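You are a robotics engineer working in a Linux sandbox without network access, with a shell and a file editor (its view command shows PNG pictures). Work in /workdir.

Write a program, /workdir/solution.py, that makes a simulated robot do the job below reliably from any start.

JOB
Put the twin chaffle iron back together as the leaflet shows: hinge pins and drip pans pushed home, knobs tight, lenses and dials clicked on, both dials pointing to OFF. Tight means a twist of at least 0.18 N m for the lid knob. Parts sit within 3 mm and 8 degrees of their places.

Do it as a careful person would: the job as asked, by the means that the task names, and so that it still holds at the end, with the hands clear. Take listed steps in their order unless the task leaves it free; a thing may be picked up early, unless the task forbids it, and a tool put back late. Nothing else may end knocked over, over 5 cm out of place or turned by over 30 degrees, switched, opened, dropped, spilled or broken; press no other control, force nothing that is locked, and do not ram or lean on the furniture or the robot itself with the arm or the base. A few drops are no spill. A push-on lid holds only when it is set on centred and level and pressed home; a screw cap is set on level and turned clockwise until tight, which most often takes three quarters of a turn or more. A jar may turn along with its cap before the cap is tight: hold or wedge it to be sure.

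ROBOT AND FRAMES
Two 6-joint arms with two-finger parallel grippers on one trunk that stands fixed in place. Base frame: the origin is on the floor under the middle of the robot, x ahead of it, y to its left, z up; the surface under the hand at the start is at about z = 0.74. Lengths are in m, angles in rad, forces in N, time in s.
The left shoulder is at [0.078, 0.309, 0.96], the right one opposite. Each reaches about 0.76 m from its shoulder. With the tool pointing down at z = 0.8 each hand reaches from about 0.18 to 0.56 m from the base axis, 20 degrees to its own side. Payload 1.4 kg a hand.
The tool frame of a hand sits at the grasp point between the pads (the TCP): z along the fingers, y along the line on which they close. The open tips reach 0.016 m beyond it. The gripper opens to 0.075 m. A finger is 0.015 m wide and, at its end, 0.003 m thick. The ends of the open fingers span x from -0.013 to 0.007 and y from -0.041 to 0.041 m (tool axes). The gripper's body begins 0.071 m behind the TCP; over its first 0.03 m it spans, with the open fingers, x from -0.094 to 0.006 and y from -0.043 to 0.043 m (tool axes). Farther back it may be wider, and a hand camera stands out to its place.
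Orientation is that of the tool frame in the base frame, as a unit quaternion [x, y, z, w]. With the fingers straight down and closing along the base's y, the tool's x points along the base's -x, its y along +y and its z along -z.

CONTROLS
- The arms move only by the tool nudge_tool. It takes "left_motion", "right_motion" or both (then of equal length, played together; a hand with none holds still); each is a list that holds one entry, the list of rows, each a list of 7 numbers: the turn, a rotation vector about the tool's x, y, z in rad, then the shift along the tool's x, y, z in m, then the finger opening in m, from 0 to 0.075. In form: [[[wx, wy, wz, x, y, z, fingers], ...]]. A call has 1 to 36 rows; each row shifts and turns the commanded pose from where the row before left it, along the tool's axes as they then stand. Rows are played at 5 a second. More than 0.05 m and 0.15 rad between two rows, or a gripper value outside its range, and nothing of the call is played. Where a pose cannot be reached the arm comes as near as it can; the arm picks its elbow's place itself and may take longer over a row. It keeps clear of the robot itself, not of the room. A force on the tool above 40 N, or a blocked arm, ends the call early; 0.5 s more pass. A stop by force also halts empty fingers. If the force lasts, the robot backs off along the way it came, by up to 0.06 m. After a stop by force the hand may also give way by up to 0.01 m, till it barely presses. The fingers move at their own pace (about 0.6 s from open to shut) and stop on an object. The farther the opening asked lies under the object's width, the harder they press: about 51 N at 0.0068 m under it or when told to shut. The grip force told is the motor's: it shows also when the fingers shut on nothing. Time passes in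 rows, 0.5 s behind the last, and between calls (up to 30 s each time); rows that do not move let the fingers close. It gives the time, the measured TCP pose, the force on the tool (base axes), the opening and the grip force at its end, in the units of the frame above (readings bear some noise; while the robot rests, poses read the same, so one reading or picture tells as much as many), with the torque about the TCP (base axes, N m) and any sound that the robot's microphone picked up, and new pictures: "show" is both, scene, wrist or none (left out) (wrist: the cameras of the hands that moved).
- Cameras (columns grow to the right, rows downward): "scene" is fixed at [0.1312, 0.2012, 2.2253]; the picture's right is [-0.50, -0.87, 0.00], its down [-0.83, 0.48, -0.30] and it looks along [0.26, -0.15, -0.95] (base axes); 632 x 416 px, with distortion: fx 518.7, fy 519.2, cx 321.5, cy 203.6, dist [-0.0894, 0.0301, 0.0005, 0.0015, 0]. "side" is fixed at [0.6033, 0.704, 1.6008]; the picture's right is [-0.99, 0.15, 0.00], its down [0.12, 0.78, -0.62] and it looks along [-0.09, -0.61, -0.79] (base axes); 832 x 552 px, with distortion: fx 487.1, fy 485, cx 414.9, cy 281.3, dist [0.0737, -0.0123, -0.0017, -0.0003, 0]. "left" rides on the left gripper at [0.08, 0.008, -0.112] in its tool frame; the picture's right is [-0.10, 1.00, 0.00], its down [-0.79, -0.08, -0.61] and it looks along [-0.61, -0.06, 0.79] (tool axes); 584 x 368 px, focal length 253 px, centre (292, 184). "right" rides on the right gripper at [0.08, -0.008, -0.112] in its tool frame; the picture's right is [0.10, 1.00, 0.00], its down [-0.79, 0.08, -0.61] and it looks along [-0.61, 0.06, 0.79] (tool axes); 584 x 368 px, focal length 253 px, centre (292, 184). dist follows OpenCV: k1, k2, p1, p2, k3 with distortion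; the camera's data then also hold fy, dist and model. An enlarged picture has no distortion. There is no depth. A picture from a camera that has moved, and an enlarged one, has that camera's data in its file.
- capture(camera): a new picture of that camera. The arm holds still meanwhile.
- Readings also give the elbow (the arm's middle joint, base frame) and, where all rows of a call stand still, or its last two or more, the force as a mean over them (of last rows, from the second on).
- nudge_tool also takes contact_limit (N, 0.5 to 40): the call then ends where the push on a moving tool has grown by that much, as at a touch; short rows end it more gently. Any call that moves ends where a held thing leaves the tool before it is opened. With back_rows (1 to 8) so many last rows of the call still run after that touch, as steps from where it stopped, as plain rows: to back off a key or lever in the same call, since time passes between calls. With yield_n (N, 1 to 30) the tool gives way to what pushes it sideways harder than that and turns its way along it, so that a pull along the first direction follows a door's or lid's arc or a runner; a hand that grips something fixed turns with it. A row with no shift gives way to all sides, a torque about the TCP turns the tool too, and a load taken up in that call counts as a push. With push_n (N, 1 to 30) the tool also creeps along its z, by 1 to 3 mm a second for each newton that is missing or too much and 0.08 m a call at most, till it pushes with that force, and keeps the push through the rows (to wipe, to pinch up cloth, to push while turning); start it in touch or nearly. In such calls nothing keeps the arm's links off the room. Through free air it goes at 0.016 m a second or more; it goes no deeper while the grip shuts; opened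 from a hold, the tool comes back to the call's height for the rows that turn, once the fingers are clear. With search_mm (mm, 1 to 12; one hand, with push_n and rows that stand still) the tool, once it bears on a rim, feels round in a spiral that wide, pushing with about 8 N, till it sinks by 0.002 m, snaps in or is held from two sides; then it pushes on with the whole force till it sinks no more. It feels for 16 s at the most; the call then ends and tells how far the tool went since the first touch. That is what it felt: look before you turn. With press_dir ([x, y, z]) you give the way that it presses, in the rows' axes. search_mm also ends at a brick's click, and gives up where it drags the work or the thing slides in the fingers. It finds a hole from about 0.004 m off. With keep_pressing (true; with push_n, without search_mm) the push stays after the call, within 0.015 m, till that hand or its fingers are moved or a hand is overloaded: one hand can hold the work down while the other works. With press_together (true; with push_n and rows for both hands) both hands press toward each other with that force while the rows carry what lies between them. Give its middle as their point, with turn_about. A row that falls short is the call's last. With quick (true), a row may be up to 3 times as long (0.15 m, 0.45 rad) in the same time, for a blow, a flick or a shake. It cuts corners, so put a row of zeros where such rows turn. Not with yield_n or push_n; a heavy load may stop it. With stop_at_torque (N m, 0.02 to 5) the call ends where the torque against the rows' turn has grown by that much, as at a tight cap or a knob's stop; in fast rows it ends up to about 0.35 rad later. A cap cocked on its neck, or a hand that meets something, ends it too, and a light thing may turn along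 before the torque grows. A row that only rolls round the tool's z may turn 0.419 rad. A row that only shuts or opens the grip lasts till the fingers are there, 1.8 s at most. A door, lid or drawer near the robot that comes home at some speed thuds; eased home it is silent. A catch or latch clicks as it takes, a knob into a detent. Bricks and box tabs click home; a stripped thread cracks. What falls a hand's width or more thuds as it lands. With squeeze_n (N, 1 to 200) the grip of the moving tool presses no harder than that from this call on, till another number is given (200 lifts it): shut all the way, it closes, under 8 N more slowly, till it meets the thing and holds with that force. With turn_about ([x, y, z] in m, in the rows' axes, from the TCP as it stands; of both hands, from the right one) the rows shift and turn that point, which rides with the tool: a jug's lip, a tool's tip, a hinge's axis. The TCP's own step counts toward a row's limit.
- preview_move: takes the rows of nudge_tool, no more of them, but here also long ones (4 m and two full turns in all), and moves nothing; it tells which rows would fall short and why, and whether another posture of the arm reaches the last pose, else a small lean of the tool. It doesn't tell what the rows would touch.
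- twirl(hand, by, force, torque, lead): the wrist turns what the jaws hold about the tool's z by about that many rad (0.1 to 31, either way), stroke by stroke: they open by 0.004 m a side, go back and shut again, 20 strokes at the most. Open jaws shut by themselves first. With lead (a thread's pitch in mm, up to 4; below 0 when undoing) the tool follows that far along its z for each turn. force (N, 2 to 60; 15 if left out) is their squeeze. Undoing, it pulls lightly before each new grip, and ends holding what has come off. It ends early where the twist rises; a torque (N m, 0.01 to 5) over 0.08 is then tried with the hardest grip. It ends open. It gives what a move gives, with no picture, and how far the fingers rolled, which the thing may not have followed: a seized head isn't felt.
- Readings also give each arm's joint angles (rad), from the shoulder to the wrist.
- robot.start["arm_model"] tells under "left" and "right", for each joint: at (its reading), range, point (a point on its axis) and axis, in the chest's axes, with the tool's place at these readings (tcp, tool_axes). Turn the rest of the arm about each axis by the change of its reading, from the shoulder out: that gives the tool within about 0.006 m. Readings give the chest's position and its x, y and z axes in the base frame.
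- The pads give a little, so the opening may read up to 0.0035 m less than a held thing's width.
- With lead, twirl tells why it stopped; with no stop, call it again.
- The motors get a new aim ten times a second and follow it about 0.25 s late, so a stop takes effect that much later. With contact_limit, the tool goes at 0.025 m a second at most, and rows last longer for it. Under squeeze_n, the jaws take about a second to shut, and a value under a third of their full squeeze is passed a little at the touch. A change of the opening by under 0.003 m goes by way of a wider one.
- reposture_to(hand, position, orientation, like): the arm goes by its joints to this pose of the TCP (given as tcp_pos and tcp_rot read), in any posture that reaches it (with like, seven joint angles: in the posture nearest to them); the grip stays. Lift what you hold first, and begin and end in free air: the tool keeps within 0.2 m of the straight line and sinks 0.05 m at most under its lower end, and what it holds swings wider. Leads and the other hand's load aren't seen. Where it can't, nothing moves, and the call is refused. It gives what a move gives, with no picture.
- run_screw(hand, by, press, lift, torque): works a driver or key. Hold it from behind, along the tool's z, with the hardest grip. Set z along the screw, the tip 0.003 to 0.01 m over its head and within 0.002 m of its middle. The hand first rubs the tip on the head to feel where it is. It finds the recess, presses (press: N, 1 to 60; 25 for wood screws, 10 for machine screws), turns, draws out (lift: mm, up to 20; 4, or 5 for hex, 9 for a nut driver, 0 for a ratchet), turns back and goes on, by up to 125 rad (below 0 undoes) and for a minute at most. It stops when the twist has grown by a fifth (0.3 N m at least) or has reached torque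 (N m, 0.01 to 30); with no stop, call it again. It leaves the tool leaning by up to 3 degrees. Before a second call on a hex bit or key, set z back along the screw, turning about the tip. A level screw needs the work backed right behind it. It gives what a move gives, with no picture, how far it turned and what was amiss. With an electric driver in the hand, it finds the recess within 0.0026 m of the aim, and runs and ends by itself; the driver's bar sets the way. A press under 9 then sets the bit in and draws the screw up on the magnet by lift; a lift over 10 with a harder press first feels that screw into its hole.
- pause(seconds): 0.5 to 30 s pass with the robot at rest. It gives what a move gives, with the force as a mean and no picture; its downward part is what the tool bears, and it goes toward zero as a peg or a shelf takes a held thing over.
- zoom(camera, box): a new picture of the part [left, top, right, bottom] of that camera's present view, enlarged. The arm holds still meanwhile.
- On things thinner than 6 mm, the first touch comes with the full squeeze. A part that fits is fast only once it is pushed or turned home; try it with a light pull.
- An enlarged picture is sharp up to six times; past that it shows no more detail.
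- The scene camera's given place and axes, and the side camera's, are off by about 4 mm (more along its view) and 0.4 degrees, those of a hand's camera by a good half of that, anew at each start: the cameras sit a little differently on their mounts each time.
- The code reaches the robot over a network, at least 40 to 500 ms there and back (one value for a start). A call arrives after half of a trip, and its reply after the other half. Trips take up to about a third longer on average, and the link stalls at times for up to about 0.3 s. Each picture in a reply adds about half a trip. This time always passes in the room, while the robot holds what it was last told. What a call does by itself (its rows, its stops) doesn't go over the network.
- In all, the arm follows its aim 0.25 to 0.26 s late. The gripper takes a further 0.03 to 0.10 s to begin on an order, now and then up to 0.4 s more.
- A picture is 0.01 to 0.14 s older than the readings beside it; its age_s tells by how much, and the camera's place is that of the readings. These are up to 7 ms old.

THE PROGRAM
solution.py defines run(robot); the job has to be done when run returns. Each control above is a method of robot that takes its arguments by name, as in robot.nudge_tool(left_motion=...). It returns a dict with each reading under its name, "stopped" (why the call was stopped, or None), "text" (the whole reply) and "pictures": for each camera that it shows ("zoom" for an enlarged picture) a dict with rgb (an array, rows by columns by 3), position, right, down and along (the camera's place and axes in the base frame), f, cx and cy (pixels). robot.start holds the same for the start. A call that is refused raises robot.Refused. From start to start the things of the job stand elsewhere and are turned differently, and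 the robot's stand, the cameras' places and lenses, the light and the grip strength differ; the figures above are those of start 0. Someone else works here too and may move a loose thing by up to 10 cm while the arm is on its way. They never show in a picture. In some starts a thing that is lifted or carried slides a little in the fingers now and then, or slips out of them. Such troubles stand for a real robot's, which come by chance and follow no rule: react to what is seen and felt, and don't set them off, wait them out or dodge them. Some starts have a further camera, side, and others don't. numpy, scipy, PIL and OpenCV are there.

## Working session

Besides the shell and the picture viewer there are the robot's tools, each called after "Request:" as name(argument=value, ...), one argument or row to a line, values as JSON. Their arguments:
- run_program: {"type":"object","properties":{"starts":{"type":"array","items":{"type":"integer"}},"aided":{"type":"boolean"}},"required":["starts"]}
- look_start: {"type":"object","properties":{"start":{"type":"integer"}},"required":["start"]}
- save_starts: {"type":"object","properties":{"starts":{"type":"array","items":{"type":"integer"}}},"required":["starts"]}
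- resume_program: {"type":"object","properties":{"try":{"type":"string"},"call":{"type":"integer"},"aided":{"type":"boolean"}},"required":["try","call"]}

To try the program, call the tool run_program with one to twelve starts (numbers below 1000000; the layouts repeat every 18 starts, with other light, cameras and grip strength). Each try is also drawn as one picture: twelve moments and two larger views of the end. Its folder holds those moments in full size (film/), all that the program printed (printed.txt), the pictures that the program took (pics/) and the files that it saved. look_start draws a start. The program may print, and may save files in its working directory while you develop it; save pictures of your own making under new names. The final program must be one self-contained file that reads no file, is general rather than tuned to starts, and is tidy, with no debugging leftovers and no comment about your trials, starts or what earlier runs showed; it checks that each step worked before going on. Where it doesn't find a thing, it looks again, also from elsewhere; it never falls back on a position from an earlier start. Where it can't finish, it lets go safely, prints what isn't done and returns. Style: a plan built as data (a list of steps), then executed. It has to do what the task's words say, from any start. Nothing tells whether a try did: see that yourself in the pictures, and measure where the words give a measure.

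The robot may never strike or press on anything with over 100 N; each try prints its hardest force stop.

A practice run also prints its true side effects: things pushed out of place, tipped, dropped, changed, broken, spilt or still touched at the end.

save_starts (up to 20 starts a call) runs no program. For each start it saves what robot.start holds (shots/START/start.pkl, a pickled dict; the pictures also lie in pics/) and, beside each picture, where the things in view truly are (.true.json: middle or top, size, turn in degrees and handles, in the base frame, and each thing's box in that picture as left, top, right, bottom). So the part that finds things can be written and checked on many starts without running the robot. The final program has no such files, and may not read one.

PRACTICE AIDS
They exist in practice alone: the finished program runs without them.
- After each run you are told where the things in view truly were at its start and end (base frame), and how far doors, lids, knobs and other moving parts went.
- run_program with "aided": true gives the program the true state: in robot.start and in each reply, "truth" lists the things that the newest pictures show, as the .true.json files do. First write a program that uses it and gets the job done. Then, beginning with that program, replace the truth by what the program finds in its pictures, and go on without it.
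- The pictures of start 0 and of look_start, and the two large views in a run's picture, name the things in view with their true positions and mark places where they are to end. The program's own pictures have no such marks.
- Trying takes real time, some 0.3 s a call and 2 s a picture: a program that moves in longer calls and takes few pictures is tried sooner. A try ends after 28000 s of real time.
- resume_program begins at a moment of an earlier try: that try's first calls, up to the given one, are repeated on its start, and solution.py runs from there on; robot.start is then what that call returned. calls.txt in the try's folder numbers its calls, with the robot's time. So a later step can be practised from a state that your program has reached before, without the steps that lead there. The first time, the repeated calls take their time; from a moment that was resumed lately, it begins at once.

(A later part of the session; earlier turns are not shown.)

```bash
cd /workdir; cat src/j_planner.py src/f_steps.py
```

```text
# ---------------------------------------------------------------- choosing hands, grips and stopovers

@dataclass
class Move:
    """A hand takes a thing by one of its grips, or drags, to the stopover or, with none, to its seat."""
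    cost: float
    hand: Hand
    thing: Thing
    grip: int
    stopover: np.ndarray = None
    dragged: bool = False


def cheapest(moves):
    return min((move for move in moves if np.isfinite(move.cost)), key=lambda move: move.cost, default=None)


def sample(costs, below, most):
    """The ranks of so many costs at most, picked evenly from those below a bound."""
    ranks = np.flatnonzero(costs < below)
    return ranks[np.random.default_rng(0).permutation(len(ranks))[:most]]


def swept(shape, *poses):
    """The solid that a shape fills on a straight way through these poses."""
    zone = Shape(1)
    zone.solid(np.vstack([apply(pose, shape.hull) for pose in poses]) / MM)
    return zone, np.eye(4)


def seatings(step):
    """Poses in the base's frame at which a part may be let go, each with a cost."""
    rolls = {0: 0, 60: 1, -60: 1, 30: 4, -30: 4, 15: 4, -15: 4, 45: 4, -45: 4} if step.kind is PIN else {0: 0}
    shorts = (6, 12, 18) if step.finish == "shove" else (0,)
    return [(raised(step.short_of(short * MM, roll * DEG), MM * (step.kind is PAN)), cost + short / 8)
            for roll, cost in rolls.items() for short in shorts]


def touches(point, way, depth):
    """Poses at which the shut fingertips, reaching this deep below a point, touch it when they come along the way.

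    A pose costs more the higher up on the fingers the touch is.
    """
    family = fingertips([point / MM - (0, 0, depth / MM)])
    z, least, most, thick = np.array(FINGER)[::-1].T
    cuts = np.linspace(16, -30, 24)
    outline = np.vstack([np.c_[np.interp(cuts, z, x), side * np.interp(cuts, z, y), cuts]
                         for x, y in ((least, 0 * thick + 3), (most, thick)) for side in (1, -1)]) * MM
    points = apply(family.poses, outline) - point
    ahead = np.where(points[..., 2] < depth, points @ way, -1)
    family.poses[:, :3, 3] -= np.outer(ahead.max(1), way)
    family.costs += (ahead.max(1) - np.where(points[..., 2] < 0, ahead, -1).max(1)) / (2 * MM)
    return family


class Planner:
    """Rates tool poses by costs, which are infinite for those that cannot be taken, and picks the cheapest."""

    def __init__(self, world, hands):
        self.world, self.hands, self.shunned = world, hands, []

    def reach_costs(self, hand, tools):
        """The cost for being near a joint's end or like a pose at which something went wrong."""
        room = np.minimum(hand.calibration.room(tools), hand.calibration.room(backed(tools, 0.02)) + 0.03)
        costs = np.where(room > 0.02, (0.14 / np.maximum(room, 0.02)) ** 2, np.inf)
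        for pose in self.shunned:
            costs += 4 * (np.linalg.norm(tools[..., :2, 3] - pose[:2, 3], axis=-1) < 0.04) \
                * (np.linalg.norm(tools[..., :3, :3] - pose[:3, :3], axis=(-2, -1)) < 0.5)
        return costs

    def gap_costs(self, tools, openings, solids, costs):
        """Adds the cost for being near the table or these solids."""
        costs = costs + np.zeros(len(tools))
        for opening in np.unique(openings):
            pick = np.flatnonzero(np.isfinite(costs) & (openings == opening))
            gaps = self.world.gaps(tools[pick], hand_balls(min(opening, WIDE)), solids, 5 * MM) / MM
            costs[pick] += np.where(gaps > -1.5, np.interp(gaps, (-1.5, 0.3, 1, 2, 5), (60, 8, 2.5, 1, 0)), np.inf)
        return costs

    def costs(self, hand, tools, openings, solids, costs=0.0):
        return self.gap_costs(tools, openings, solids, costs + self.reach_costs(hand, tools))

    def take_costs(self, hand, thing, pose, costs=0.0, zones=()):
        grips = thing.kind.grips
        return self.costs(hand, pose @ grips.poses, grips.openings, [*self.world.solids(thing), *zones], costs + grips.costs)

    def best_take(self, thing):
        return cheapest(Move(costs.min(), hand, thing, costs.argmin())
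                        for hand in self.hands for costs in [self.take_costs(hand, thing, thing.pose)])

    # ---- seats

    def seat_costs(self, hand, step, seats, grips, widths, solids):
        """Costs of putting a part on each of these seats with the grip of the same rank, over the whole way in."""
        base = self.world.base.pose
        entries = step.seat[:3, 3] - step.way * (step.entry + 4) * MM
        starts = seats.copy()
        starts[:, :3, 3] += np.outer((entries - seats[:, :3, 3]) @ step.way, step.way)
        costs = 0.5 * self.costs(hand, base @ starts @ grips, widths, solids)
        return self.costs(hand, base @ seats @ grips, widths + PLAY, solids, costs)

    def best_seat_costs(self, hand, step, solids):
        """For each grip of a step's part, the cost of its best way into the seat."""
        grips = step.kind.grips
        costs = np.min([cost + self.seat_costs(hand, step, np.tile(seat, (len(grips.poses), 1, 1)), grips.poses, grips.widths, solids)
                        for seat, cost in seatings(step)], axis=0)
        return costs if step.kind.repeat else np.tile(costs.reshape(len(ANY), -1).min(0), len(ANY))

    def best_seat(self, hand, step, near=None):
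        """The best seat for the part as the hand now holds it; one that is turned little from a given pose."""
        yaws = [0] if step.kind.repeat else np.arange(0, 360, 5) * DEG
        seats, costs = map(np.array, zip(*[(seat @ turn(2, yaw), cost) for seat, cost in seatings(step) for yaw in yaws]))
        if near is not None:
            costs = costs + 10 * np.linalg.norm((self.world.base.pose @ seats - near)[:, :3, :3], axis=(1, 2))
        costs = costs + self.seat_costs(hand, step, seats, inverse(hand.held), np.full(len(seats), hand.width),
                                        self.world.solids(hand.load))
        if np.isinf(costs.min()):
            raise Setback(f"the {step} cannot be put in from this grip")
        return seats[costs.argmin()]

    def best_push(self, thing, point, way, distance, depth):
        """The hand and its first pose for pushing a thing at this point by this distance along the way."""
        family, best = touches(point, way, depth), []
        for hand in self.hands:
            costs = family.costs
            for along in (-8 * MM, distance / 2, distance + 3 * MM):
                costs = self.costs(hand, shift(along * way) @ family.poses, family.widths, self.world.solids(thing), costs)
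            best.append(Move(costs.min(), hand, thing, costs.argmin()))
        best = cheapest(best)
        if best is None:
            raise Setback(f"the {thing.step} cannot be pushed")
        note("push", best.hand.name, round(best.cost, 1), round(distance / MM, 1))
        return best.hand, family.poses[best.grip]

    def best_stroke(self, thing):
        """The hand and the row of grips, in a round thing's frame, by which it is turned clockwise farthest at a time."""
        grips, best = thing.kind.grips, []
        for hand in self.hands:
            costs = self.costs(hand, thing.pose @ grips.poses, grips.widths + 4 * PLAY, self.world.solids(thing), grips.costs)
            for count in range(3, 16):
                runs = (np.arange(len(ANY))[:, None] - np.arange(count)) % len(ANY)
                runs = np.arange(len(costs)).reshape(len(ANY), -1)[runs].swapaxes(1, 2).reshape(-1, count)
                scores = costs[runs].max(1) + costs[runs].mean(1) + 40 / (count - 1)
                best.append(Move(scores.min(), hand, thing, runs[scores.argmin()]))
        best = cheapest(best)
        if best is None:
            raise Setback(f"the {thing.step} cannot be turned")
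        note("stroke", best.hand.name, round(best.cost, 1), len(best.grip))
        span = (len(best.grip) - 1) * 10
        return best.hand, turn(2, -np.linspace(0, span, math.ceil(span / 7.4) + 1) * DEG) @ grips.poses[best.grip[0]]

    def viewpoints(self, thing):
        """Hands with poses from which they see a thing from above, the best first and each from another side."""
        top = apply(thing.pose, thing.kind.shape.hull).max(0)[2]
        family, choices = grips((np.r_[thing.pose[:2, 3], top + 0.04] / MM, 60, ANY, 0, 0)), []
        for hand in self.hands:
            costs = self.costs(hand, family.poses, family.widths, self.world.solids(), family.costs)
            choices += [(cost, hand, pose) for cost, pose in zip(costs, family.poses) if cost < 20]
        while choices:
            _, hand, pose = min(choices, key=lambda choice: choice[0])
            yield hand, pose
            choices = [choice for choice in choices if choice[2][:3, 1] @ pose[:3, 1] < 0.6]

    # ---- moves over the table

    def lane(self, step):
        """The room that a part and the hand need before the seat."""
        base = self.world.base.pose
        return swept(step.kind.shape, base @ step.seat, base @ shift(-step.way * (step.entry + 50) * MM) @ step.seat)

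    def stopovers(self, thing, zones):
        """Poses on the table where the thing would stand well clear of the edge, of these zones and of all else."""
        x, y, yaw = mesh(np.arange(0.2, 0.66, 0.02), np.arange(-0.6, 0.61, 0.025), np.arange(0, 360, 20) * DEG).T
        poses = flat_pose(x, y, TABLE, yaw)[::1 if thing.kind.repeat else 18]
        corners = thing.kind.shape.hull[:, :2]
        corners = np.vstack([corners[ConvexHull(corners).vertices], [0, 0]])
        free = np.zeros((500, 800), np.uint8)
        cv2.fillConvexPoly(free, ((self.world.top + (0, 0.8)) / (2 * MM))[:, ::-1].astype(np.int32), 1)
        for shape, pose in (*self.world.solids(thing), *zones, *(self.lane(step) for step in PLAN if step.kind is PAN)):
            cv2.fillConvexPoly(free, cv2.convexHull(((apply(pose, shape.hull)[:, 1::-1] + (0.8, 0)) / (2 * MM)).astype(np.int32)), 0)
        room = cv2.distanceTransform(free, cv2.DIST_L2, 3) * 2 * MM
        outline = np.vstack([corners, 0.5 * (corners + np.roll(corners, 1, 0)), 0.5 * corners])
        cells = ((apply(poses, np.c_[outline, np.zeros(len(outline))])[..., :2] + (0, 0.8)) / (2 * MM)).astype(int)
        return poses[sample(-room[cells[..., 0], cells[..., 1]].min(1), -0.02, 700)]

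    def via_stopover(self, thing, takes, gives, zones=()):
        """Good first carries to a stopover, given each hand's costs for taking and for seating by each grip."""
        poses, grips = self.stopovers(thing, zones), thing.kind.grips

        def quick(table):
            """For each stopover, the cost by reach alone."""
            best = np.full(len(poses), np.inf)
            for hand, costs in table.items():
                few = sample(costs, min(costs.min() + 10, 1e3), 30)
                best = np.minimum(best, (costs[few] + self.reach_costs(hand, poses[:, None] @ grips.poses[few])).min(1, initial=np.inf))
            return best

        way = 6 * np.linalg.norm(poses[:, :3, 3] - thing.pose[:3, 3], axis=1)
        bounds, moves = quick(takes) + np.minimum(quick(gives), 50 + 50 * poses[:, 0, 3]) + way, []
        for i in np.argsort(bounds)[:40]:
            if np.isinf(bounds[i]) or sum(move.cost < 50 for move in moves) > 8:
                break
            onward = min(self.take_costs(hand, thing, poses[i], costs, zones).min() for hand, costs in gives.items())
            for hand, costs in takes.items():
                costs = self.take_costs(hand, thing, poses[i], costs - grips.costs)
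                moves.append(Move(8 + costs.min() + min(onward, 50 + 50 * poses[i, 0, 3]) + way[i], hand, thing, costs.argmin(), poses[i]))
        return moves

    def best_aside(self, thing, zones):
        """The carry that takes a thing to the table outside these zones, or None."""
        takes = {hand: self.take_costs(hand, thing, thing.pose) for hand in self.hands}
        return cheapest(self.via_stopover(thing, takes, dict.fromkeys(self.hands, 0 * thing.kind.grips.costs), zones))

    def best_rest(self, hand):
        """The place on the table where the held part is best set down."""
        poses = self.stopovers(hand.load, ())
        costs = self.costs(hand, poses @ inverse(hand.held), np.full(len(poses), hand.width + 2 * PLAY), self.world.solids(hand.load),
                           20 * np.linalg.norm((poses - hand.load.pose)[:, :3, 3], axis=1))
        if np.isinf(costs.min(initial=np.inf)):
            raise Setback(f"there is no room to set the {hand.load.kind.name} down")
        return poses[costs.argmin()]

    def drag_costs(self, hand, thing, solids):
        """The cost of each of a thing's drags, and the way toward the hand's shoulder; shut fingertips have to hook the thing."""
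        drags, way = thing.kind.drags, unit((shoulder(hand.side) - thing.pose[:3, 3]) * (1, 1, 0))
        tools = thing.pose @ drags.poses
        costs = drags.costs + self.reach_costs(hand, tools)
        hooks = np.flatnonzero(np.isfinite(costs) & (drags.widths == 0))
        tips = np.array([apply(tools[hooks], TIPS[None])[:, 0] + length * way for length in np.arange(0, 0.05, 0.002)])
        gaps = thing.kind.shape.distance(apply(inverse(thing.pose), tips.reshape(-1, 3))).reshape(len(tips), -1)
        costs[hooks[gaps.min(0) > 2.5 * MM]] = np.inf
        costs[np.argsort(costs)[2500:]] = np.inf
        return self.gap_costs(tools, drags.openings, [thing.solid, *solids], costs), way

    def drags(self, thing):
        """Ways to slide a thing over free table to where it is easier to grip."""
        drags, solids, moves = thing.kind.drags, self.world.solids(thing), []
        rim = thing.kind.shape.hull * (1, 1, 0) + (0, 0, 8 * MM)
        for hand in self.hands:
            starts, way = self.drag_costs(hand, thing, solids)
            few = np.argsort(starts)[:min(40, np.isfinite(starts).sum())]
            for length, angle in mesh((0.04, 0.07, 0.1), np.arange(0, 360, 20) * DEG) if len(few) else ():
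                path = np.array(line(thing.pose, shift(length * rotation(angle * UP) @ way) @ thing.pose, 6))
                if self.world.gaps(path, np.c_[rim, np.zeros(len(rim))], solids).min() > 6 * MM:
                    costs = starts[few] + 60 * abs(np.linalg.norm(path[-1, :2, 3] - shoulder(hand.side)[:2]) - 0.45)
                    for pose in path[[2, 5]]:
                        costs = costs + self.costs(hand, raised(pose, 3 * MM) @ drags.poses[few], 0 * few, solids) / 4
                    if np.isfinite(costs.min()):
                        onward = min(25, *(self.take_costs(other, thing, path[-1]).min() for other in self.hands))
                        moves.append(Move(12 + costs.min() + onward, hand, thing, few[costs.argmin()], path[-1], True))
        return moves

    def best_move(self, step, things):
        """The next move that brings one of the things toward the step's seat, or None if none can be moved."""
        seat, moves = (self.world.base.pose @ step.seat)[:3, 3], []
        gives = {thing: {hand: self.best_seat_costs(hand, step, self.world.solids(thing)) for hand in self.hands} for thing in things}
        takes = {thing: {hand: self.take_costs(hand, thing, thing.pose) for hand in self.hands} for thing in things}
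        for thing, hand in itertools.product(things, self.hands):
            costs = takes[thing][hand] + gives[thing][hand] + 10 * np.linalg.norm(thing.pose[:3, 3] - seat)
            moves.append(Move(costs.min(), hand, thing, costs.argmin()))
        if all(move.cost > 16 for move in moves):
            for move in [move for thing in things for move in self.via_stopover(thing, takes[thing], gives[thing])]:
                move.cost += 10 * np.linalg.norm(move.stopover[:3, 3] - seat)
                moves.append(move)
        if step.kind.drags and all(move.cost > 35 for move in moves):
            moves += [move for thing in things if thing.step is None for move in self.drags(thing)]
        return cheapest(moves)

    # ---- where the base stands

    def seat_trouble(self, step):
        """A function that gives the cost of a step's best way in if the base were slid by a given shift."""
        base, grips = self.world.base.pose, step.kind.grips
        solids = [self.world.base.solid, *((done.kind.shape, base @ done.seat) for done in PLAN[:PLAN.index(step)])]
        seats, costs = map(np.array, zip(*seatings(step)))
        tools = ((base @ seats)[:, None] @ grips.poses).reshape(-1, 4, 4)
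        costs = costs[:, None] + self.gap_costs(raised(grips.poses, TABLE), grips.openings, [], grips.costs)
        costs = self.gap_costs(tools, np.tile(grips.widths + PLAY, len(seats)), solids, costs.ravel())
        few = sample(costs, costs.min() + 6, 250)
        back = shift(-base[:3, :3] @ step.way * step.entry * MM)
        return lambda slide: min((costs[few] + self.reach_costs(hand, slide @ tools[few])
                                  + 0.5 * self.reach_costs(hand, slide @ back @ tools[few])).min() for hand in self.hands)

    def take_trouble(self, thing):
        """A function that gives the cost of getting hold of a thing if the base, with its lids on, were slid by a given shift."""
        base, grips, choices = self.world.base.pose, thing.kind.grips, []
        iron = [self.world.base.solid, *((step.kind.shape, base @ step.seat) for step in PLAN if step.kind in (TEAL, YELLOW))]
        for hand in self.hands:
            costs = self.costs(hand, thing.pose @ grips.poses, grips.openings, self.world.fixed, grips.costs)
            few = sample(costs, 40, 60)
            choices.append((thing.pose @ grips.poses[few], costs[few]))
            if thing.kind.drags and thing.pose[0, 3] > base[0, 3]:
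                costs, way = self.drag_costs(hand, thing, self.world.fixed)
                few = sample(costs, costs.min() + 8, 60)
                choices.append((shift(0.045 * way) @ thing.pose @ thing.kind.drags.poses[few], costs[few] + 8))
        tools, costs = map(np.concatenate, zip(*choices))
        balls = hand_balls(grips.openings[0])

        def trouble(slide):
            gaps = self.world.gaps(raised(tools, 0.03), balls, [(shape, raised(slide @ pose, 0.03)) for shape, pose in iron])
            return (costs + np.interp(gaps / MM, (0, 4, 10, 22), (100, 25, 8, 0))).min(initial=np.inf)

        return trouble

    def best_slide(self, steps):
        """The drag of the base after which the seats of these steps and all parts are best in reach; None if it may stay."""
        base, drags = self.world.base, BASE.drags
        troubles = {step: self.seat_trouble(step) for step in steps}
        troubles.update({thing: self.take_trouble(thing) for thing in self.world.loose()})
        now = {key: np.clip(trouble(np.eye(4)) - 6, 0, 100) for key, trouble in troubles.items()}
        note("trouble", [(key.kind.name, round(float(value))) for key, value in now.items() if value > 0.5])
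        hindrance = {thing: 5 + getattr(self.best_take(thing), "cost", np.inf) for thing in self.world.loose()}
        choices, best = [], Move(sum(now.values()), None, base, 0)
        for slide in [shift(x, y, 0) for x, y in mesh(np.arange(-0.16, 0.05, 0.02), np.arange(-0.24, 0.25, 0.02))]:
            in_way = self.world.within(swept(BASE.shape, base.pose, slide @ base.pose))
            cost = 10 + 30 * np.linalg.norm(slide[:3, 3]) + sum(hindrance[thing] for thing in in_way)
            if cost < best.cost and all(BASE.shape.distance(apply(inverse(slide @ base.pose) @ pose, np.linspace(*shape.hull[[0, 4]], 20))).min()
                                        > 0.02 for shape, pose in self.world.fixed):
                choices.append((cost, slide, in_way))
        for cost, slide, in_way in sorted(choices, key=lambda choice: choice[0]):
            for key in sorted(now, key=now.get, reverse=True):
                if cost < best.cost and key not in in_way:
                    cost += np.clip(troubles[key](slide) - 6, 0, 100)
            for hand in self.hands if cost < best.cost else ():
                costs = sum(self.reach_costs(hand, pose @ drags.poses) for pose in (base.pose, slide @ base.pose)) + drags.costs
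                best = cheapest([best, Move(cost + costs.min(), hand, base, costs.argmin(), slide @ base.pose, True)])
        return best if best.hand else None


# ---------------------------------------------------------------- the leaflet as a plan

AXLE = np.array([0, 0, 8 * MM])


@dataclass(eq=False)
class Step:
    """One part into one seat. Poses and ways are in the base's frame, lengths in mm.

    The part goes in along its way and first meets the iron when it is `entry` short of the seat; `key` is
    the point of it that has to be lined up best, and it is in when no more than `slack` is left.
    `finish` tells how it is made fast, and it has to end `within` so much of the seat. A pin or a knob
    goes `on` the lid of an earlier step.
    """
    kind: Kind
    where: str
    seat: np.ndarray
    entry: float
    key: tuple
    force: float
    finish: str = "rest"
    way: np.ndarray = field(default_factory=lambda: -UP)
    slack: float = 2.5
    within: float = 2.6
    on: "Step" = None

    def __str__(self):
        return f"{self.kind.name} ({self.where})"

    def short_of(self, length, roll):
        """The pose of a pin or a pan that has this far to go and is rolled about its way."""
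        return shift(-self.way * length) @ self.seat @ shift(AXLE) @ turn(0, roll) @ shift(-AXLE)

    def guided(self, pose):
        """A measured pose of the part, set right by what its seat allows."""
        lying = inverse(self.seat) @ pose
        if self.finish == "shove":
            roll = wrap(6 * math.atan2(lying[2, 1], lying[1, 1])) / 6
            return self.short_of((apply(self.seat, AXLE) - apply(pose, AXLE)) @ self.way, roll * (self.kind is PIN))
        if self.finish == "centre":
            return pose @ turn(2, lying[0, 3] / ((HINGE[0] - WELL[1]) * MM) - yaw_of(lying))
        return self.seat @ turn(2, yaw_of(lying)) if self.finish == "click" else pose

    def leeway(self, base, pose, widely):
        """The covariance of a part's pose in this seat, before it is looked at."""
        along = np.abs(self.way)
        if self.finish == "shove":
            cover = spread(0.6 + (3 + 4 * widely) * along, 1.3 + 15 * along * (self.kind is PIN), base)
            return carried(cover, apply(pose, AXLE), pose[:3, 3])
        return spread(0.7, 1, base) if self.finish == "click" else spread(2 + 3 * widely + 2 * along, 3 + 2 * widely, base)


def make_plan():
    sides = (("left", -1), ("right", 1))

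    def at(x, y, z, yaw=0.0):
        return flat_pose(x * MM, y * MM, z * MM, yaw)

    def in_well(side, z):
        return at(side * WELL[0], WELL[1], z)

    lids = {name: Step(lid, name, in_well(side, 62.5), 28, (0, 50, 0), 2.5, "centre", within=1.8)
            for lid, (name, side) in zip((TEAL, YELLOW), sides)}
    return [
        *(Step(RING, name, in_well(side, 34), 8, (0, 0, 0), 3) for name, side in sides),
        *(Step(LOWER, name, in_well(side, 43), 7, (0, -60, 0), 2) for name, side in sides),
        *(Step(UPPER, name, in_well(side, 55), 25, (0, 68, 2), 2, "centre", within=2.2) for name, side in sides),
        *lids.values(),
        *(Step(PIN, name, at(side * (WELL[0] + 8.4), HINGE[0], HINGE[1] - 8, (side + 1) * math.pi / 2), 41.6, (29, 0, 8), 3,
               "shove", np.array([-side, 0.0, 0.0]), 3.5, 2.2, lids[name]) for name, side in sides),
        *(Step(KNOB, name, in_well(side, 93), 10, (0, 0, 0), 2.5, "screw", slack=6.5, on=lids[name]) for name, side in sides),
        *(Step(LENS, name, at(side * POSTS[0], POSTS[2], 34), 10, (0, 0, 0), 2.5, "click", slack=4.5) for name, side in sides),
        *(Step(DIAL, name, at(side * POSTS[1], POSTS[2], 34), 10, (0, 0, 0), 2.5, "click", slack=4.5) for name, side in sides),
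        *(Step(PAN, name, at(side * WELL[0], -88, 10), 60, (0, 42, 0), 3, "shove", np.array([0.0, 1.0, 0.0]), 3.5, 2.2)
          for name, side in sides),
    ]


PLAN = make_plan()
```

```bash
cd /workdir; cat src/e_arm.py src/g_find.py; cat dev/hooks.py dev/r1.py dev/go.sh
```

```text
# ---------------------------------------------------------------- one arm

STIFFNESS = np.array([80.0, 80.0, 80.0, 10.0, 10.0, 10.0])
WIDE = 0.075


def quaternion_turn(quaternion):
    x, y, z, w = quaternion
    return rotation(unit([x, y, z]) * 2 * math.atan2(math.sqrt(x * x + y * y + z * z), w))


def turn_quaternion(matrix):
    vector = rotation_vector(matrix)
    angle = np.linalg.norm(vector)
    return [*(unit(vector) * math.sin(angle / 2)), math.cos(angle / 2)]


def weight_torques(side, joints):
    """Rough torques (N m) that the arm's own weight puts on its joints."""
    pose, points, axes = chain(side, joints)
    masses = np.array([0.0, 1.3, 1.0, 0.45, 0.4, 0.65])
    middles = np.vstack([(points[:4] + points[1:5]) / 2, points[4] + np.outer((0.02, 0.08), pose[:3, 2])])
    beyond = np.cumsum(masses[::-1])[::-1]
    moment = np.cumsum((middles * masses[:, None])[::-1], 0)[::-1] - points * beyond[:, None]
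    return 9.81 * (moment[:, 0] * axes[:, 1] - moment[:, 1] * axes[:, 0])


class Calibration:
    """Where the tool truly is for given joint readings: a Kalman filter over the arm's hidden errors.

    The state holds, for each joint, an offset, a sag under weight, a scale error, play and a passing
    error, and then the errors of the arm's foot and of the tool's seat.
    """
    MIDDLE = np.array([0.0, 0.4, 1.6, 0.7, 1.57, 0.0])
    JOINTS, PASSING, FOOT, SEAT = slice(0, 30), slice(24, 30), slice(30, 36), slice(36, 42)
    DRIFT = np.array([1.0, 1.0, 1.0, 1.8, 1.8, 1.8]) * 1e-3

    def __init__(self, side):
        self.side, self.state, self.way = side, np.zeros(42), np.zeros(6)
        self.state[6:24] = np.array([0, 0.7, 0, 5, 5, 0, 0, -1, 0, 0, -5, 0, -2.3, -0.5, -0.2, -0.3, -0.7, -0.4]) * 1e-3
        self.cover = np.diag(np.r_[[0.03] * 6, 0, 1e-3, 2e-3, 5e-3, 4e-3, 2e-3, [4e-3] * 6, [6e-4] * 6,
                                   self.DRIFT, [6e-3] * 3, 6e-3, 0.015, 6e-3, [2e-3] * 3, [5e-3] * 3] ** 2)

    def terms(self, joints):
        return np.hstack([np.diag(t) for t in (np.ones(6), weight_torques(self.side, joints),
                                                joints - self.MIDDLE, self.way, np.ones(6))])

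    def errors(self, joints):
        return self.terms(joints) @ self.state[self.JOINTS]

    def ends(self):
        foot = shift(shoulder(self.side))
        return twisted(foot, self.state[self.FOOT]) @ inverse(foot), twisted(np.eye(4), self.state[self.SEAT])

    def tool(self, joints):
        """The true tool pose and how it changes with the state."""
        foot, seat = self.ends()
        pose, points, axes = chain(self.side, joints + self.errors(joints))
        slope = np.hstack([jacobian(points, axes, pose[:3, 3]) @ self.terms(joints),
                           carry_twist(pose[:3, 3] - shoulder(self.side)), np.kron(np.eye(2), pose[:3, :3])])
        return foot @ pose @ seat, slope

    def true_joints(self, poses):
        foot, seat = self.ends()
        return solve_joints(self.side, inverse(foot) @ poses @ inverse(seat))

    def room(self, poses):
        """The room to spare, for the joints and from the robot's body, at each of these true tool poses."""
        true = self.true_joints(poses)
        read = true - self.errors(self.MIDDLE)
        room = np.minimum(joint_room(true), joint_room(read))
        near = (room > 0) & (poses[..., 0, 3] < 0.42)
        gaps = np.minimum(body_gap(poses[near]) + 3 * MM, body_gap(chain(self.side, read[near])[0]) - 3 * MM)
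        room[near] = np.minimum(room[near], 10 * gaps)
        return room

    def joints(self, pose):
        """The joint readings at which the tool is truly at this pose."""
        true = self.true_joints(pose)
        return true - self.errors(true - self.errors(true))

    def take_up_play(self, change):
        self.way = np.clip(self.way + change / 3e-3, -1, 1)

    def moved(self, distance):
        """The passing errors are forgotten as the joints move on."""
        keep = np.ones(42)
        keep[self.PASSING] = 0.9 * math.exp(-distance / 0.4)
        self.state *= keep
        self.cover *= np.outer(keep, keep)
        self.cover[self.PASSING, self.PASSING] += np.diag(self.DRIFT ** 2 * (1 - keep[self.PASSING] ** 2))

    def update(self, joints, seen, info):
        """Takes in a tool pose that was seen with this information matrix."""
        before = self.state.copy()
        for _ in range(3):
            pose, slope = self.tool(joints)
            gain = self.cover @ slope.T @ np.linalg.solve(info @ slope @ self.cover @ slope.T + np.eye(6), info)
            self.state = before + gain @ (twist_between(pose, seen) + slope @ (self.state - before))
        self.cover -= gain @ slope @ self.cover
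        self.cover = 0.5 * (self.cover + self.cover.T) + np.diag(np.r_[[2e-4] * 6, np.zeros(36)] ** 2)


class Lag:
    """How far the joints stay behind their commands: a Kalman filter over their sags, their frictions and the load's weight."""
    SCATTER = np.diag([0.9e-3, 3e-3, 1.3e-3, 1.8e-3, 0.8e-3, 1e-3]) ** 2
    WOBBLE = spread(0.55, 0.11)
    DRIFT = np.diag(np.r_[0.5, 1.5, 1.5, 1.5, 0.5, 0.5, [0.2] * 6, 0] * 1e-3) ** 2

    def __init__(self):
        self.state = np.array([0, -2, -1.5, 0, 0, 0, 3.7, 13.5, 7.5, 6, 4.3, 5.5, 0]) * 1e-3
        self.cover = np.diag(np.array([1, 3, 3, 3, 1, 1, 1, 2, 2, 2, 1, 1, 0]) * 1e-3) ** 2

    def weigh(self, newtons, doubt):
        self.cover[-1] = self.cover[:, -1] = 0
        self.state[-1], self.cover[-1, -1] = newtons, doubt ** 2

    def learn(self, terms, lags, going, slope):
        """Takes in the lags of the joints that were going; the slope is that of the tool's pose by the joints."""
        noise = np.linalg.inv(slope.T @ np.linalg.solve(self.WOBBLE, slope) + np.eye(6) / 0.04 ** 2) + self.SCATTER
        terms, miss = terms[going], (lags - terms @ self.state)[going]
        trust = np.linalg.inv(terms @ self.cover @ terms.T + noise[going][:, going])
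        gain = self.cover @ terms.T @ trust / max(1.0, miss @ trust @ miss / 15)
        self.state += gain @ miss
        self.cover -= gain @ terms @ self.cover


class Arm:
    """Moves one arm in true poses, allowing for its hidden errors, soft joints and friction."""
    STILL = np.array([0.6, 1.0, 1.2, 2.0, 2.0, 3.0]) * 1e-3

    def __init__(self, robot, name):
        self.robot, self.name, self.side = robot, name, 1 if name == "left" else -1
        self.calibration, self.lag = Calibration(self.side), Lag()
        self.opening, self.joints, self.burden, self.heard = WIDE, None, np.zeros(3), ""
        self.read(robot.start)
        self.aim, self.in_step = self.joints.copy(), False

    def read(self, reply):
        pose = shift(np.array(reply[self.name + "_tcp_pos"], float))
        pose[:3, :3] = quaternion_turn(reply[self.name + "_tcp_rot"])
        joints = np.array(reply[self.name + "_joint angles"], float)[[0, 1, 3, 4, 5, 6]]
        rough, points, axes = chain(self.side, joints)
        slope, trust = jacobian(points, axes, rough[:3, 3]), np.array([100, 100, 100, 2, 2, 2.0])
        joints += np.linalg.solve(slope.T * trust @ slope + np.eye(6), slope.T * trust @ twist_between(rough, pose))
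        if self.joints is not None:
            self.calibration.moved(np.linalg.norm(joints - self.joints))
        self.joints, self.reply, self.width = joints, reply, float(reply[self.name + "_width"])

    @property
    def pose(self):
        return self.calibration.tool(self.joints)[0]

    def fall_in_step(self, joints):
        """Goes to these joint angles by an absolute move, after which the commanded pose is known."""
        pose = chain(self.side, joints)[0]
        self.read(self.robot.reposture_to(hand=self.name, position=pose[:3, 3].tolist(),
                                          orientation=[float(v) for v in turn_quaternion(pose[:3, :3])],
                                          like=np.insert(joints, 2, 0.0).tolist()))
        self.aim, self.in_step = joints.copy(), True

    def play(self, aims, opening=None, **options):
        """Plays commanded joint angles, a row each; a stop of any kind is a setback."""
        self.opening = self.opening if opening is None else float(np.clip(opening, 0, WIDE))
        rows, last, before = [], self.aim, chain(self.side, self.aim)[0]
        for aim in np.clip(aims, JOINT_LOW + 0.003, JOINT_HIGH - 0.003):
            step = np.abs(aim - last)
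            size = twist_between(before, chain(self.side, aim)[0])
            count = math.ceil(max(np.linalg.norm(size[:3]) / 0.044, np.linalg.norm(size[3:]) / 0.135, step.max() / 0.25, 1))
            for share in np.arange(1, count + 1) / count:
                pose = chain(self.side, last + share * (aim - last))[0]
                change = inverse(before) @ pose
                rows.append([*rotation_vector(change[:3, :3]).tolist(), *change[:3, 3].tolist(), self.opening])
                before = pose
            last = aim
        for first in range(0, len(rows), 36):
            more = options if first + 36 >= len(rows) else {}
            self.read(self.robot.nudge_tool(**{self.name + "_motion": [rows[first:first + 36]]}, **more))
            self.heard += "".join(row for row in self.reply["text"].splitlines() if row.startswith("heard"))
            short = "out of reach" in self.reply["text"]
            if self.reply["stopped"] or short:
                self.aim, self.in_step = self.joints.copy(), "now the measured one" in str(self.reply["stopped"])
                if self.reply["stopped"] or np.abs(last - self.joints).max() > 0.12:
                    raise Setback(f"the {self.name} arm was stopped: {self.reply['stopped'] or 'out of reach'}")
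                return
        self.aim = last

    def yielding(self, joints, wrench, at):
        """How far the commanded joints must lead to put this force and torque on a point (in tool axes)."""
        pose, points, axes = chain(self.side, joints)
        return jacobian(points, axes, apply(pose, at)).T @ wrench / STIFFNESS

    def lag_terms(self, joints, ways):
        return np.c_[np.eye(6), np.diag(ways), self.yielding(joints, np.r_[UP, 0, 0, 0], self.burden)]

    def follow(self, poses, wrench=None, at=(0, 0, 0), **options):
        """Passes true tool poses, a row each, leading each joint by its lag in the way that it goes.

        A wrench, built up over the first rows, presses on a point given in tool axes. With none the arm is
        in free air, and its lag is learnt.
        """
        if not self.in_step:
            self.fall_in_step(self.joints + self.lag.state[:6])
        aims, start, reached, ways = [], self.joints, self.joints, np.zeros(6)
        for i, pose in enumerate(poses):
            change = self.calibration.joints(pose) - reached
            going = np.abs(change) > self.STILL
            self.calibration.take_up_play(going * change)
            ways = np.where(going, np.sign(change), ways)
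            reached = np.where(going, self.calibration.joints(pose), reached)
            push = 0 if wrench is None else self.yielding(reached, wrench, at) * min((i + 1) / min(len(poses), 6), 1)
            aims.append(reached + self.lag_terms(reached, ways) @ self.lag.state + push)
        self.play(aims + aims[-1:], **options)
        self.lag.cover += Lag.DRIFT * min(0.02 + np.linalg.norm(self.joints - start), 1)
        if wrench is None and ways.any():
            pose, points, axes = chain(self.side, self.joints)
            self.lag.learn(self.lag_terms(self.joints, ways), self.aim - self.joints, ways != 0, jacobian(points, axes, pose[:3, 3]))


# ---------------------------------------------------------------- finding things by colour and outline

class Colours:
    """For each pixel of a view, the odds that it shows each paint, judged against the table's colour."""
    PAINTS = {"table": ((0, 0, -0.25), (0.045, 0.055, 0.4)), "black": ((-0.11, -0.19, -1.2), (0.1, 0.11, 0.38)),
              "steel": ((-0.115, -0.175, -0.25), (0.05, 0.06, 0.35)), "white": ((-0.1, -0.115, 0.27), (0.05, 0.06, 0.22)),
              "copper": ((0.43, 0.5, -0.7), (0.17, 0.17, 0.45)), "amber": ((0.6, 1.1, -0.6), (0.2, 0.35, 0.45)),
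              "teal": ((-0.95, -0.15, -0.5), (0.3, 0.12, 0.4)), "yellow": ((0.1, 1.0, -0.3), (0.11, 0.35, 0.4))}
    LOOKS_LIKE = {"black": ("steel", 0.75), "white": ("steel", 0.75), "steel": ("white", 0.9), "amber": ("copper", 0.7),
                  "copper": ("amber", 0.7)}

    def __init__(self, view, reference):
        self.view = view
        small = self.features(cv2.resize(view.rgb, tuple(view.size // 2), interpolation=cv2.INTER_AREA)) - reference
        odds = {name: np.exp(-0.5 * (((small - np.float32(mean)) / np.float32(sd)) ** 2).sum(2)) * float(0.01 / np.prod(sd)) ** 0.3
                for name, (mean, sd) in self.PAINTS.items()}
        total = sum(odds.values()) + 0.002
        odds.update({name: odds[name] + share * odds[other] for name, (other, share) in self.LOOKS_LIKE.items()})
        self.odds = {name: (value / total).astype(np.float32) for name, value in odds.items()}

    @staticmethod
    def features(rgb):
        mix = np.array([[1, -1, 0], [0, 1, -1], [1 / 3, 1 / 3, 1 / 3]], np.float32)
        return cv2.transform(np.log(rgb.astype(np.float32) + 4), mix)

    def rule_out(self, mask):
        """Nothing more is to be found in these pixels, and a thing may lie next to them."""
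        mask = cv2.resize(mask, tuple(self.view.size // 2), interpolation=cv2.INTER_NEAREST) > 0
        for name, odds in self.odds.items():
            odds[mask] = 0.7 if name == "table" else 0.0

    def at(self, colour, points):
        pixels = (self.view.project(points)[0] / 2 - 0.25).astype(np.float32)
        return cv2.remap(self.odds[colour], pixels, None, cv2.INTER_LINEAR)

    def rate(self, shape, poses):
        """How well a shape's spots and its surroundings agree with the picture, at each of the poses."""
        odds = {colour: self.at(colour, apply(poses, points)) for colour, points in shape.spots.items()}
        return (0.3 + 0.7 * odds.pop("table").mean(1)) * np.hstack(list(odds.values())).mean(1)

    def best_place(self, kind, height):
        """The upright pose at this height where the kind's spots agree best, and how well."""
        random = np.random.default_rng(0)
        colour, spots = next(iter(kind.shape.spots.items()))
        seeds = np.argwhere(cv2.blur(self.odds[colour], (3, 3)) > 0.5)[:, ::-1]
        if not len(seeds):
            return np.eye(4), 0.0
        seeds = self.view.on_plane(seeds[random.integers(len(seeds), size=9000)] * 2 + 0.5, height + spots[0, 2])
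        yaws = random.uniform(-math.pi, math.pi, len(seeds))
        draws = np.c_[seeds[:, :2] - apply(turn(2, yaws), spots[:1])[:, 0, :2], yaws]
        scatter = np.r_[[max(3 * MM, 0.08 * kind.shape.radius)] * 2, 10 * DEG]
        for keep in (240, 120, 60, 30, 15, 8, 1):
            scores = self.rate(kind.shape, flat_pose(draws[:, 0], draws[:, 1], height, draws[:, 2]))
            best, scatter = draws[np.argsort(-scores)[:keep]], 0.8 * scatter
            draws = np.vstack([best, np.resize(best, (1500, 3)) + scatter * random.normal(size=(1500, 3))])
        return flat_pose(best[0, 0], best[0, 1], height, best[0, 2]), scores.max()

    def largest(self, colour):
        """The outline, on the table, of the largest patch of this paint."""
        mask = cv2.morphologyEx((cv2.blur(self.odds[colour], (3, 3)) > 0.5).astype(np.uint8), cv2.MORPH_OPEN, np.ones((3, 3)))
        outlines = cv2.findContours(mask, cv2.RETR_EXTERNAL, cv2.CHAIN_APPROX_SIMPLE)[0]
        if not outlines:
            return np.zeros((0, 2))
        return self.view.on_plane(cv2.convexHull(max(outlines, key=cv2.contourArea))[:, 0] * 2 + 0.5, TABLE)[:, :2]


def pointing(views, pose):
    """A dial's pose turned so that its y axis runs along the red pointer; None if no view shows that from above."""
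    angles = np.arange(0, 360, 2) * DEG
    strokes = apply(pose @ turn(2, angles), mesh([0], np.linspace(5, 12, 8), [17.7]) * MM)
    redness = 0
    for view in views:
        pixels = view.project(strokes)[0]
        if view.inside(pixels).all() and unit(view.pose[:3, 3] - strokes[0, 0]) @ pose[:3, 2] > 0.64:
            red = Colours.features(cv2.remap(view.rgb, pixels.astype(np.float32), None, cv2.INTER_LINEAR))[..., 0].mean(1)
            redness = redness + red - np.median(red)
    if np.max(redness) < 0.07:
        return None
    weight = np.maximum(redness - 0.5 * redness.max(), 0) * (np.abs(wrap(angles - angles[redness.argmax()])) < 30 * DEG)
    return pose @ turn(2, np.angle(weight @ np.exp(1j * angles)))


import pickle, time, os, sys, json
np.set_printoptions(precision=1, suppress=True, linewidth=200)
exec(open('/workdir/dev/tools.py').read())
LOG = open('log.txt', 'w')
CTX = {'n': 0, 'calls': 0, 't': 0, 'truth': None}
CFG = json.load(open('/workdir/dev/cfg.json'))
def log(*a):
    print(*a, file=LOG, flush=True)
def mmv(t):
    return np.r_[t[:3] * 1e3, t[3:] / DEG].round(1) if len(t) == 6 else (np.asarray(t) * 1e3).round(1)
class Counted:
    def __init__(self, robot):
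        self._r = robot; self.start = robot.start; self.Refused = robot.Refused
    def __getattr__(self, name):
        f = getattr(self._r, name)
        def call(**k):
            CTX['calls'] += 1
            r = f(**k); CTX['t'] = r.get('time', CTX['t'])
            if r.get('truth'): CTX['truth'] = r['truth']
            for l in r['text'].split('\n'):
                if not l.startswith(('left', 'right', 'time', 'chest', 'stops so', 'stopped')) and name in ('nudge_tool', 'pause'): log('   TEXT', l[:200])
            if 'reach' in r['text'] and name != 'preview_move': log('   REACH', [l[:400] for l in r['text'].split('\n') if 'reach' in l])
            return r
        return call
def note(what, *a):
    if a and isinstance(a[0], Thing):
        thing, views, fit, shows = a; CTX['n'] += 1
        sd = np.sqrt(np.diag(fit.cover))
        (CFG.get('fits', 1) or fit.seen < 0.4 or what == 'seated') and log(f' {what} #{CTX["n"]} {thing.kind.name} seen={fit.seen:.2f} n={fit.count} shows={shows if shows is None else round(float(shows),2)} d', mmv(twist_between(thing.pose, fit.pose)), 'sd', mmv(sd)[:3])
        if CFG.get('pics') and (CFG['pics'] > 1 or what == 'seated' or fit.seen < 0.5):
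            os.makedirs('o', exist_ok=True); J = CTX['job']
            h = min(J.hands, key=lambda h: np.linalg.norm(h.pose[:3, 3] - views[0].pose[:3, 3]))
            others = [h.solid] + J.world.solids(thing)
            cv2.imwrite(f'o/{CTX["n"]:03d}.jpg', np.hstack([overlay(v, [(thing.kind.shape, fit.pose)], others=others) for v in views])[..., ::-1], [1, 92])
    elif what == 'move':
        st, m = a
        log(f'MOVE t={CTX["t"]:.0f} {st}', m and (m.hand.name, round(float(m.cost), 1), m.thing.pose[:2, 3].round(3).tolist(), 'DRAG' if m.dragged else 'grip', int(m.grip), 'tilt', round(math.degrees(math.acos(-(m.thing.kind.drags if m.dragged else m.thing.kind.grips).poses[m.grip][2, 2]))), m.stopover is not None and m.stopover[:2, 3].round(2).tolist()))
    elif what == 'survey':
        log('  survey', ' '.join('%s(%.0f,%.0f)' % (n.split()[-1], p[0] * 1e3, p[1] * 1e3) for n, p in a[0]))
        if CTX['robot'].start.get('truth'):
            CTX['robot'].capture(camera='scene')
            P = np.array([apply(t.pose, 0.5 * (t.kind.shape.hull.min(0) + t.kind.shape.hull.max(0))) for t in CTX['job'].world.things])
            for t in CTX['truth']:
                if np.linalg.norm(P - t['centre'], axis=1).min() > 0.008 or (t['tilt'] > 4 and 'pin' not in t['name']): log('  TRUTH-ODD', t['name'], t['centre'], 'yaw', t['yaw'], 'tilt', t['tilt'])
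    elif what == 'truth':
        truth(*a)
    elif what == 'text':
        if CFG.get('text'): log(a[0])
    else:
        log(' ', what, *[mmv(x) if isinstance(x, np.ndarray) else round(float(x), 2) if isinstance(x, float) else x for x in a], *([f't={CTX["t"]:.0f} call={CTX["calls"]}'] if what.isupper() else []))
def truth(camera='scene', only=''):
    if not CTX['robot'].start.get('truth'): return
    CTX['robot'].capture(camera=camera); out = []
    b = [t for t in CTX['truth'] if 'base' in t['name']]
    if not b: return log('  TRUTH no base')
    B = CTX['job'].world.base.pose.copy(); B[:2, 3] = b[0]['centre'][:2]
    for t in CTX['truth']:
        c = apply(inverse(B), t['centre']) * 1e3
        if abs(c[0]) < 160 and abs(c[1]) < 140 and 'base' not in t['name'] and re.search(only, t['name']):
            out.append('%s(%.0f,%.0f,%.0f|%s)' % (t['name'].replace('waffle ', '').replace('iron ', ''), *c, '%.0f,%.0f' % (wrap(t['yaw'] * DEG - yaw_of(B)) / DEG, t['tilt'])))
    log('  TRUTH', b[0]['centre'][:2], *out)
import re
_look = Hand.look
def look(self):
    before = self.pose; v = _look(self)
    if CFG.get('v', 0) or not v.located: log(f'    look {self.name} located={v.located} innov', mmv(twist_between(before, self.pose)))
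    return v
Hand.look = look
_follow = Arm.follow
def follow(self, poses, wrench=None, *a, **k):
    try:
        return _follow(self, poses, wrench, *a, **k)
    finally:
        r = self.reply
        if CFG.get('v', 0) or r['stopped']: log(f'    {"press" if wrench is not None else "follow"} {self.name[0]} t={r["time"]:.0f} n={len(poses)} err', mmv(twist_between(poses[-1], self.pose)), 'lag', ((self.aim - self.joints) * 1e3).round(0), 'F', np.array(r[self.name + '_wrist_force']).round(0), 'w=%.1f' % (self.width * 1e3), r['stopped'] or '')
Arm.follow = follow
def _named():
    d = {k: v for k, v in globals().items() if isinstance(v, Kind) or (isinstance(v, type) and v.__module__ == Kind.__module__)}
    d.update({f'step{i}': s for i, s in enumerate(PLAN)}); d['robot'] = CTX['robot']
    return d
def save_state(job, name):
    ids = {id(v): k for k, v in _named().items()}
    class P(pickle.Pickler):
        def persistent_id(self, o): return ids.get(id(o))
    m = job.world.map; job.world.map = None
    if not os.path.exists('map.pkl'):
        with open('map.pkl', 'wb') as f: P(f).dump(m)
    for h in job.hands: h.reply = {k: v for k, v in h.reply.items() if k != 'pictures'}
    with open(f'{name}.pkl', 'wb') as f: P(f).dump((job, CTX['calls']))
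    job.world.map = m
    log(f'STATE {name} call={CTX["calls"]} t={CTX["t"]:.0f} cpu={time.process_time():.0f}')
def load_state(path):
    d = _named()
    class U(pickle.Unpickler):
        def persistent_load(self, k): return d[k]
    job, CTX['calls'] = U(open(path, 'rb')).load()
    job.world.map = U(open(os.path.join(os.path.dirname(path), 'map.pkl'), 'rb')).load()
    return job
def run(robot):
    CTX['robot'] = robot = Counted(robot)
    if CFG.get('resume'):
        job = CTX['job'] = load_state('/workdir/runs/%s/s%d.pkl' % tuple(CFG['resume'])); first = CFG['resume'][1]
    else:
        job = CTX['job'] = Job(robot); first = 0
    for i in CFG.get('steps') or range(first, CFG.get('last', len(SCHEDULE))):
        if i: save_state(job, f's{i}')
        if not job.execute(SCHEDULE[i]):
            log('GAVEUP', SCHEDULE[i].name); print('GAVEUP', SCHEDULE[i].name); break
    save_state(job, f's{i+1}')
    job.use(None)
    truth()
    import resource
    log('END t=%.0f cpu=%.0f mem=%d' % (CTX['t'], time.process_time(), resource.getrusage(0).ru_maxrss / 1e3))
#!/bin/bash
# go.sh 'json' [devfile]
cd /workdir; echo "$1" > dev/cfg.json; dev/m.sh hooks.py ${2:-r1.py}; python3 -c "import ast;ast.parse(open('solution.py').read())"
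```

```bash
cd /workdir; grep -vE "TRUTH-ODD" runs/031_start4/log.txt | awk '/STATE s15/{f=1} f' | cut -c1-200 | grep -vE "^\s+(base|load|sight|seated) " | head -90
```

```text
STATE s15 call=809 t=1600 cpu=210
MOVE t=1600 lamp lens (right) ('left', 4.3, [0.377, -0.228], 'grip', 141, 'tilt', 40, False)
  peck [ 0.  0. 13.] 0.0 found [-1.9  0.8 10.5]
  peck [ 0.  0. 13.] 0.0 found [ 0.5 -0.1 13.3]
  peck [0.  0.  5.3] 0.0 found [-0.4 -0.1  5.1]
  peck [0.1 0.  0. ] 0.0 found [ 0.4 -1.3  1.2]
   TEXT heard: snap
  peck [ 0.4 -1.3  0. ] 3 found [-1.1 -0.9 -1.2]
  weight -0.04
STATE s16 call=835 t=1641 cpu=214
MOVE t=1641 heat dial (left) ('left', 16.5, [0.324, -0.269], 'grip', 353, 'tilt', 50, False)
    look left located=False innov [0. 0. 0. 0. 0. 0.]
  SETBACK fit the heat dial (left) the heat dial (left) cannot be put in from this grip t=1669 call=851
  weight 0.02
  survey base(586,-60) pan(672,177) pan(664,-270) dial(598,98) dial(339,175)
MOVE t=1702 heat dial (left) ('left', 18.7, [0.598, 0.098], 'grip', 353, 'tilt', 50, False)
    look left located=False innov [0. 0. 0. 0. 0. 0.]
    look left located=False innov [0. 0. 0. 0. 0. 0.]
  SETBACK fit the heat dial (left) the heat dial (left) cannot be put in from this grip t=1738 call=891
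  weight 0.03
  survey base(586,-60) pan(672,177) pan(664,-270) dial(599,200) dial(339,175)
MOVE t=1773 heat dial (left) ('left', 25.4, [0.599, 0.2], 'grip', 353, 'tilt', 50, False)
    look left located=False innov [0. 0. 0. 0. 0. 0.]
    look left located=False innov [0. 0. 0. 0. 0. 0.]
  SETBACK fit the heat dial (left) the heat dial (left) cannot be put in from this grip t=1810 call=934
  weight 0.22
  survey base(586,-60) pan(672,177) pan(664,-271) dial(600,199) dial(339,175)
MOVE t=1846 heat dial (left) ('left', 31.5, [0.6, 0.199], 'grip', 353, 'tilt', 50, False)
    look left located=False innov [0. 0. 0. 0. 0. 0.]
    look left located=False innov [0. 0. 0. 0. 0. 0.]
  SETBACK fit the heat dial (left) the heat dial (left) cannot be put in from this grip t=1883 call=977
  weight 0.16
  survey base(586,-60) pan(672,177) pan(664,-270) dial(598,100) dial(339,175)
MOVE t=1918 heat dial (left) ('left', 36.8, [0.598, 0.1], 'grip', 353, 'tilt', 50, False)
  SETBACK fit the heat dial (left) the heat dial (left) cannot be put in from this grip t=1945 call=1014
  weight 0.22
  survey base(586,-60) pan(672,177) pan(664,-270) dial(599,125) dial(339,175)
MOVE t=1973 heat dial (left) ('left', 36.8, [0.599, 0.125], 'grip', 353, 'tilt', 50, False)
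    look left located=False innov [0. 0. 0. 0. 0. 0.]
    look left located=False innov [0. 0. 0. 0. 0. 0.]
  SETBACK fit the heat dial (left) the heat dial (left) cannot be put in from this grip t=2007 call=1053
  weight 0.41
  survey base(586,-60) pan(672,177) pan(664,-270) dial(600,201) dial(339,175)
MOVE t=2042 heat dial (left) ('left', 43.4, [0.6, 0.201], 'grip', 353, 'tilt', 50, False)
    look left located=False innov [0. 0. 0. 0. 0. 0.]
    look left located=False innov [0. 0. 0. 0. 0. 0.]
  SETBACK fit the heat dial (left) the heat dial (left) cannot be put in from this grip t=2085 call=1095
  weight 0.12
  survey base(586,-60) pan(672,177) pan(664,-270) dial(599,126) dial(339,175)
MOVE t=2119 heat dial (left) ('left', 48.9, [0.599, 0.126], 'grip', 353, 'tilt', 50, False)
    look left located=False innov [0. 0. 0. 0. 0. 0.]
    look left located=False innov [0. 0. 0. 0. 0. 0.]
  SETBACK fit the heat dial (left) the heat dial (left) cannot be put in from this grip t=2160 call=1136
GAVEUP fit the heat dial (left)
STATE s17 call=1136 t=2160 cpu=293
  TRUTH [0.573, -0.066] heating ring(74,15,38|27,0) lower plate(74,-5,52|0,0) upper plate(75,23,80|0,0) teal lid(-79,27,77|-4,0) hinge pin(83,90,71|-180,9) heating ring(-75,14,38|-154,0) lower plate(-
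END t=2176 cpu=293 mem=235
```

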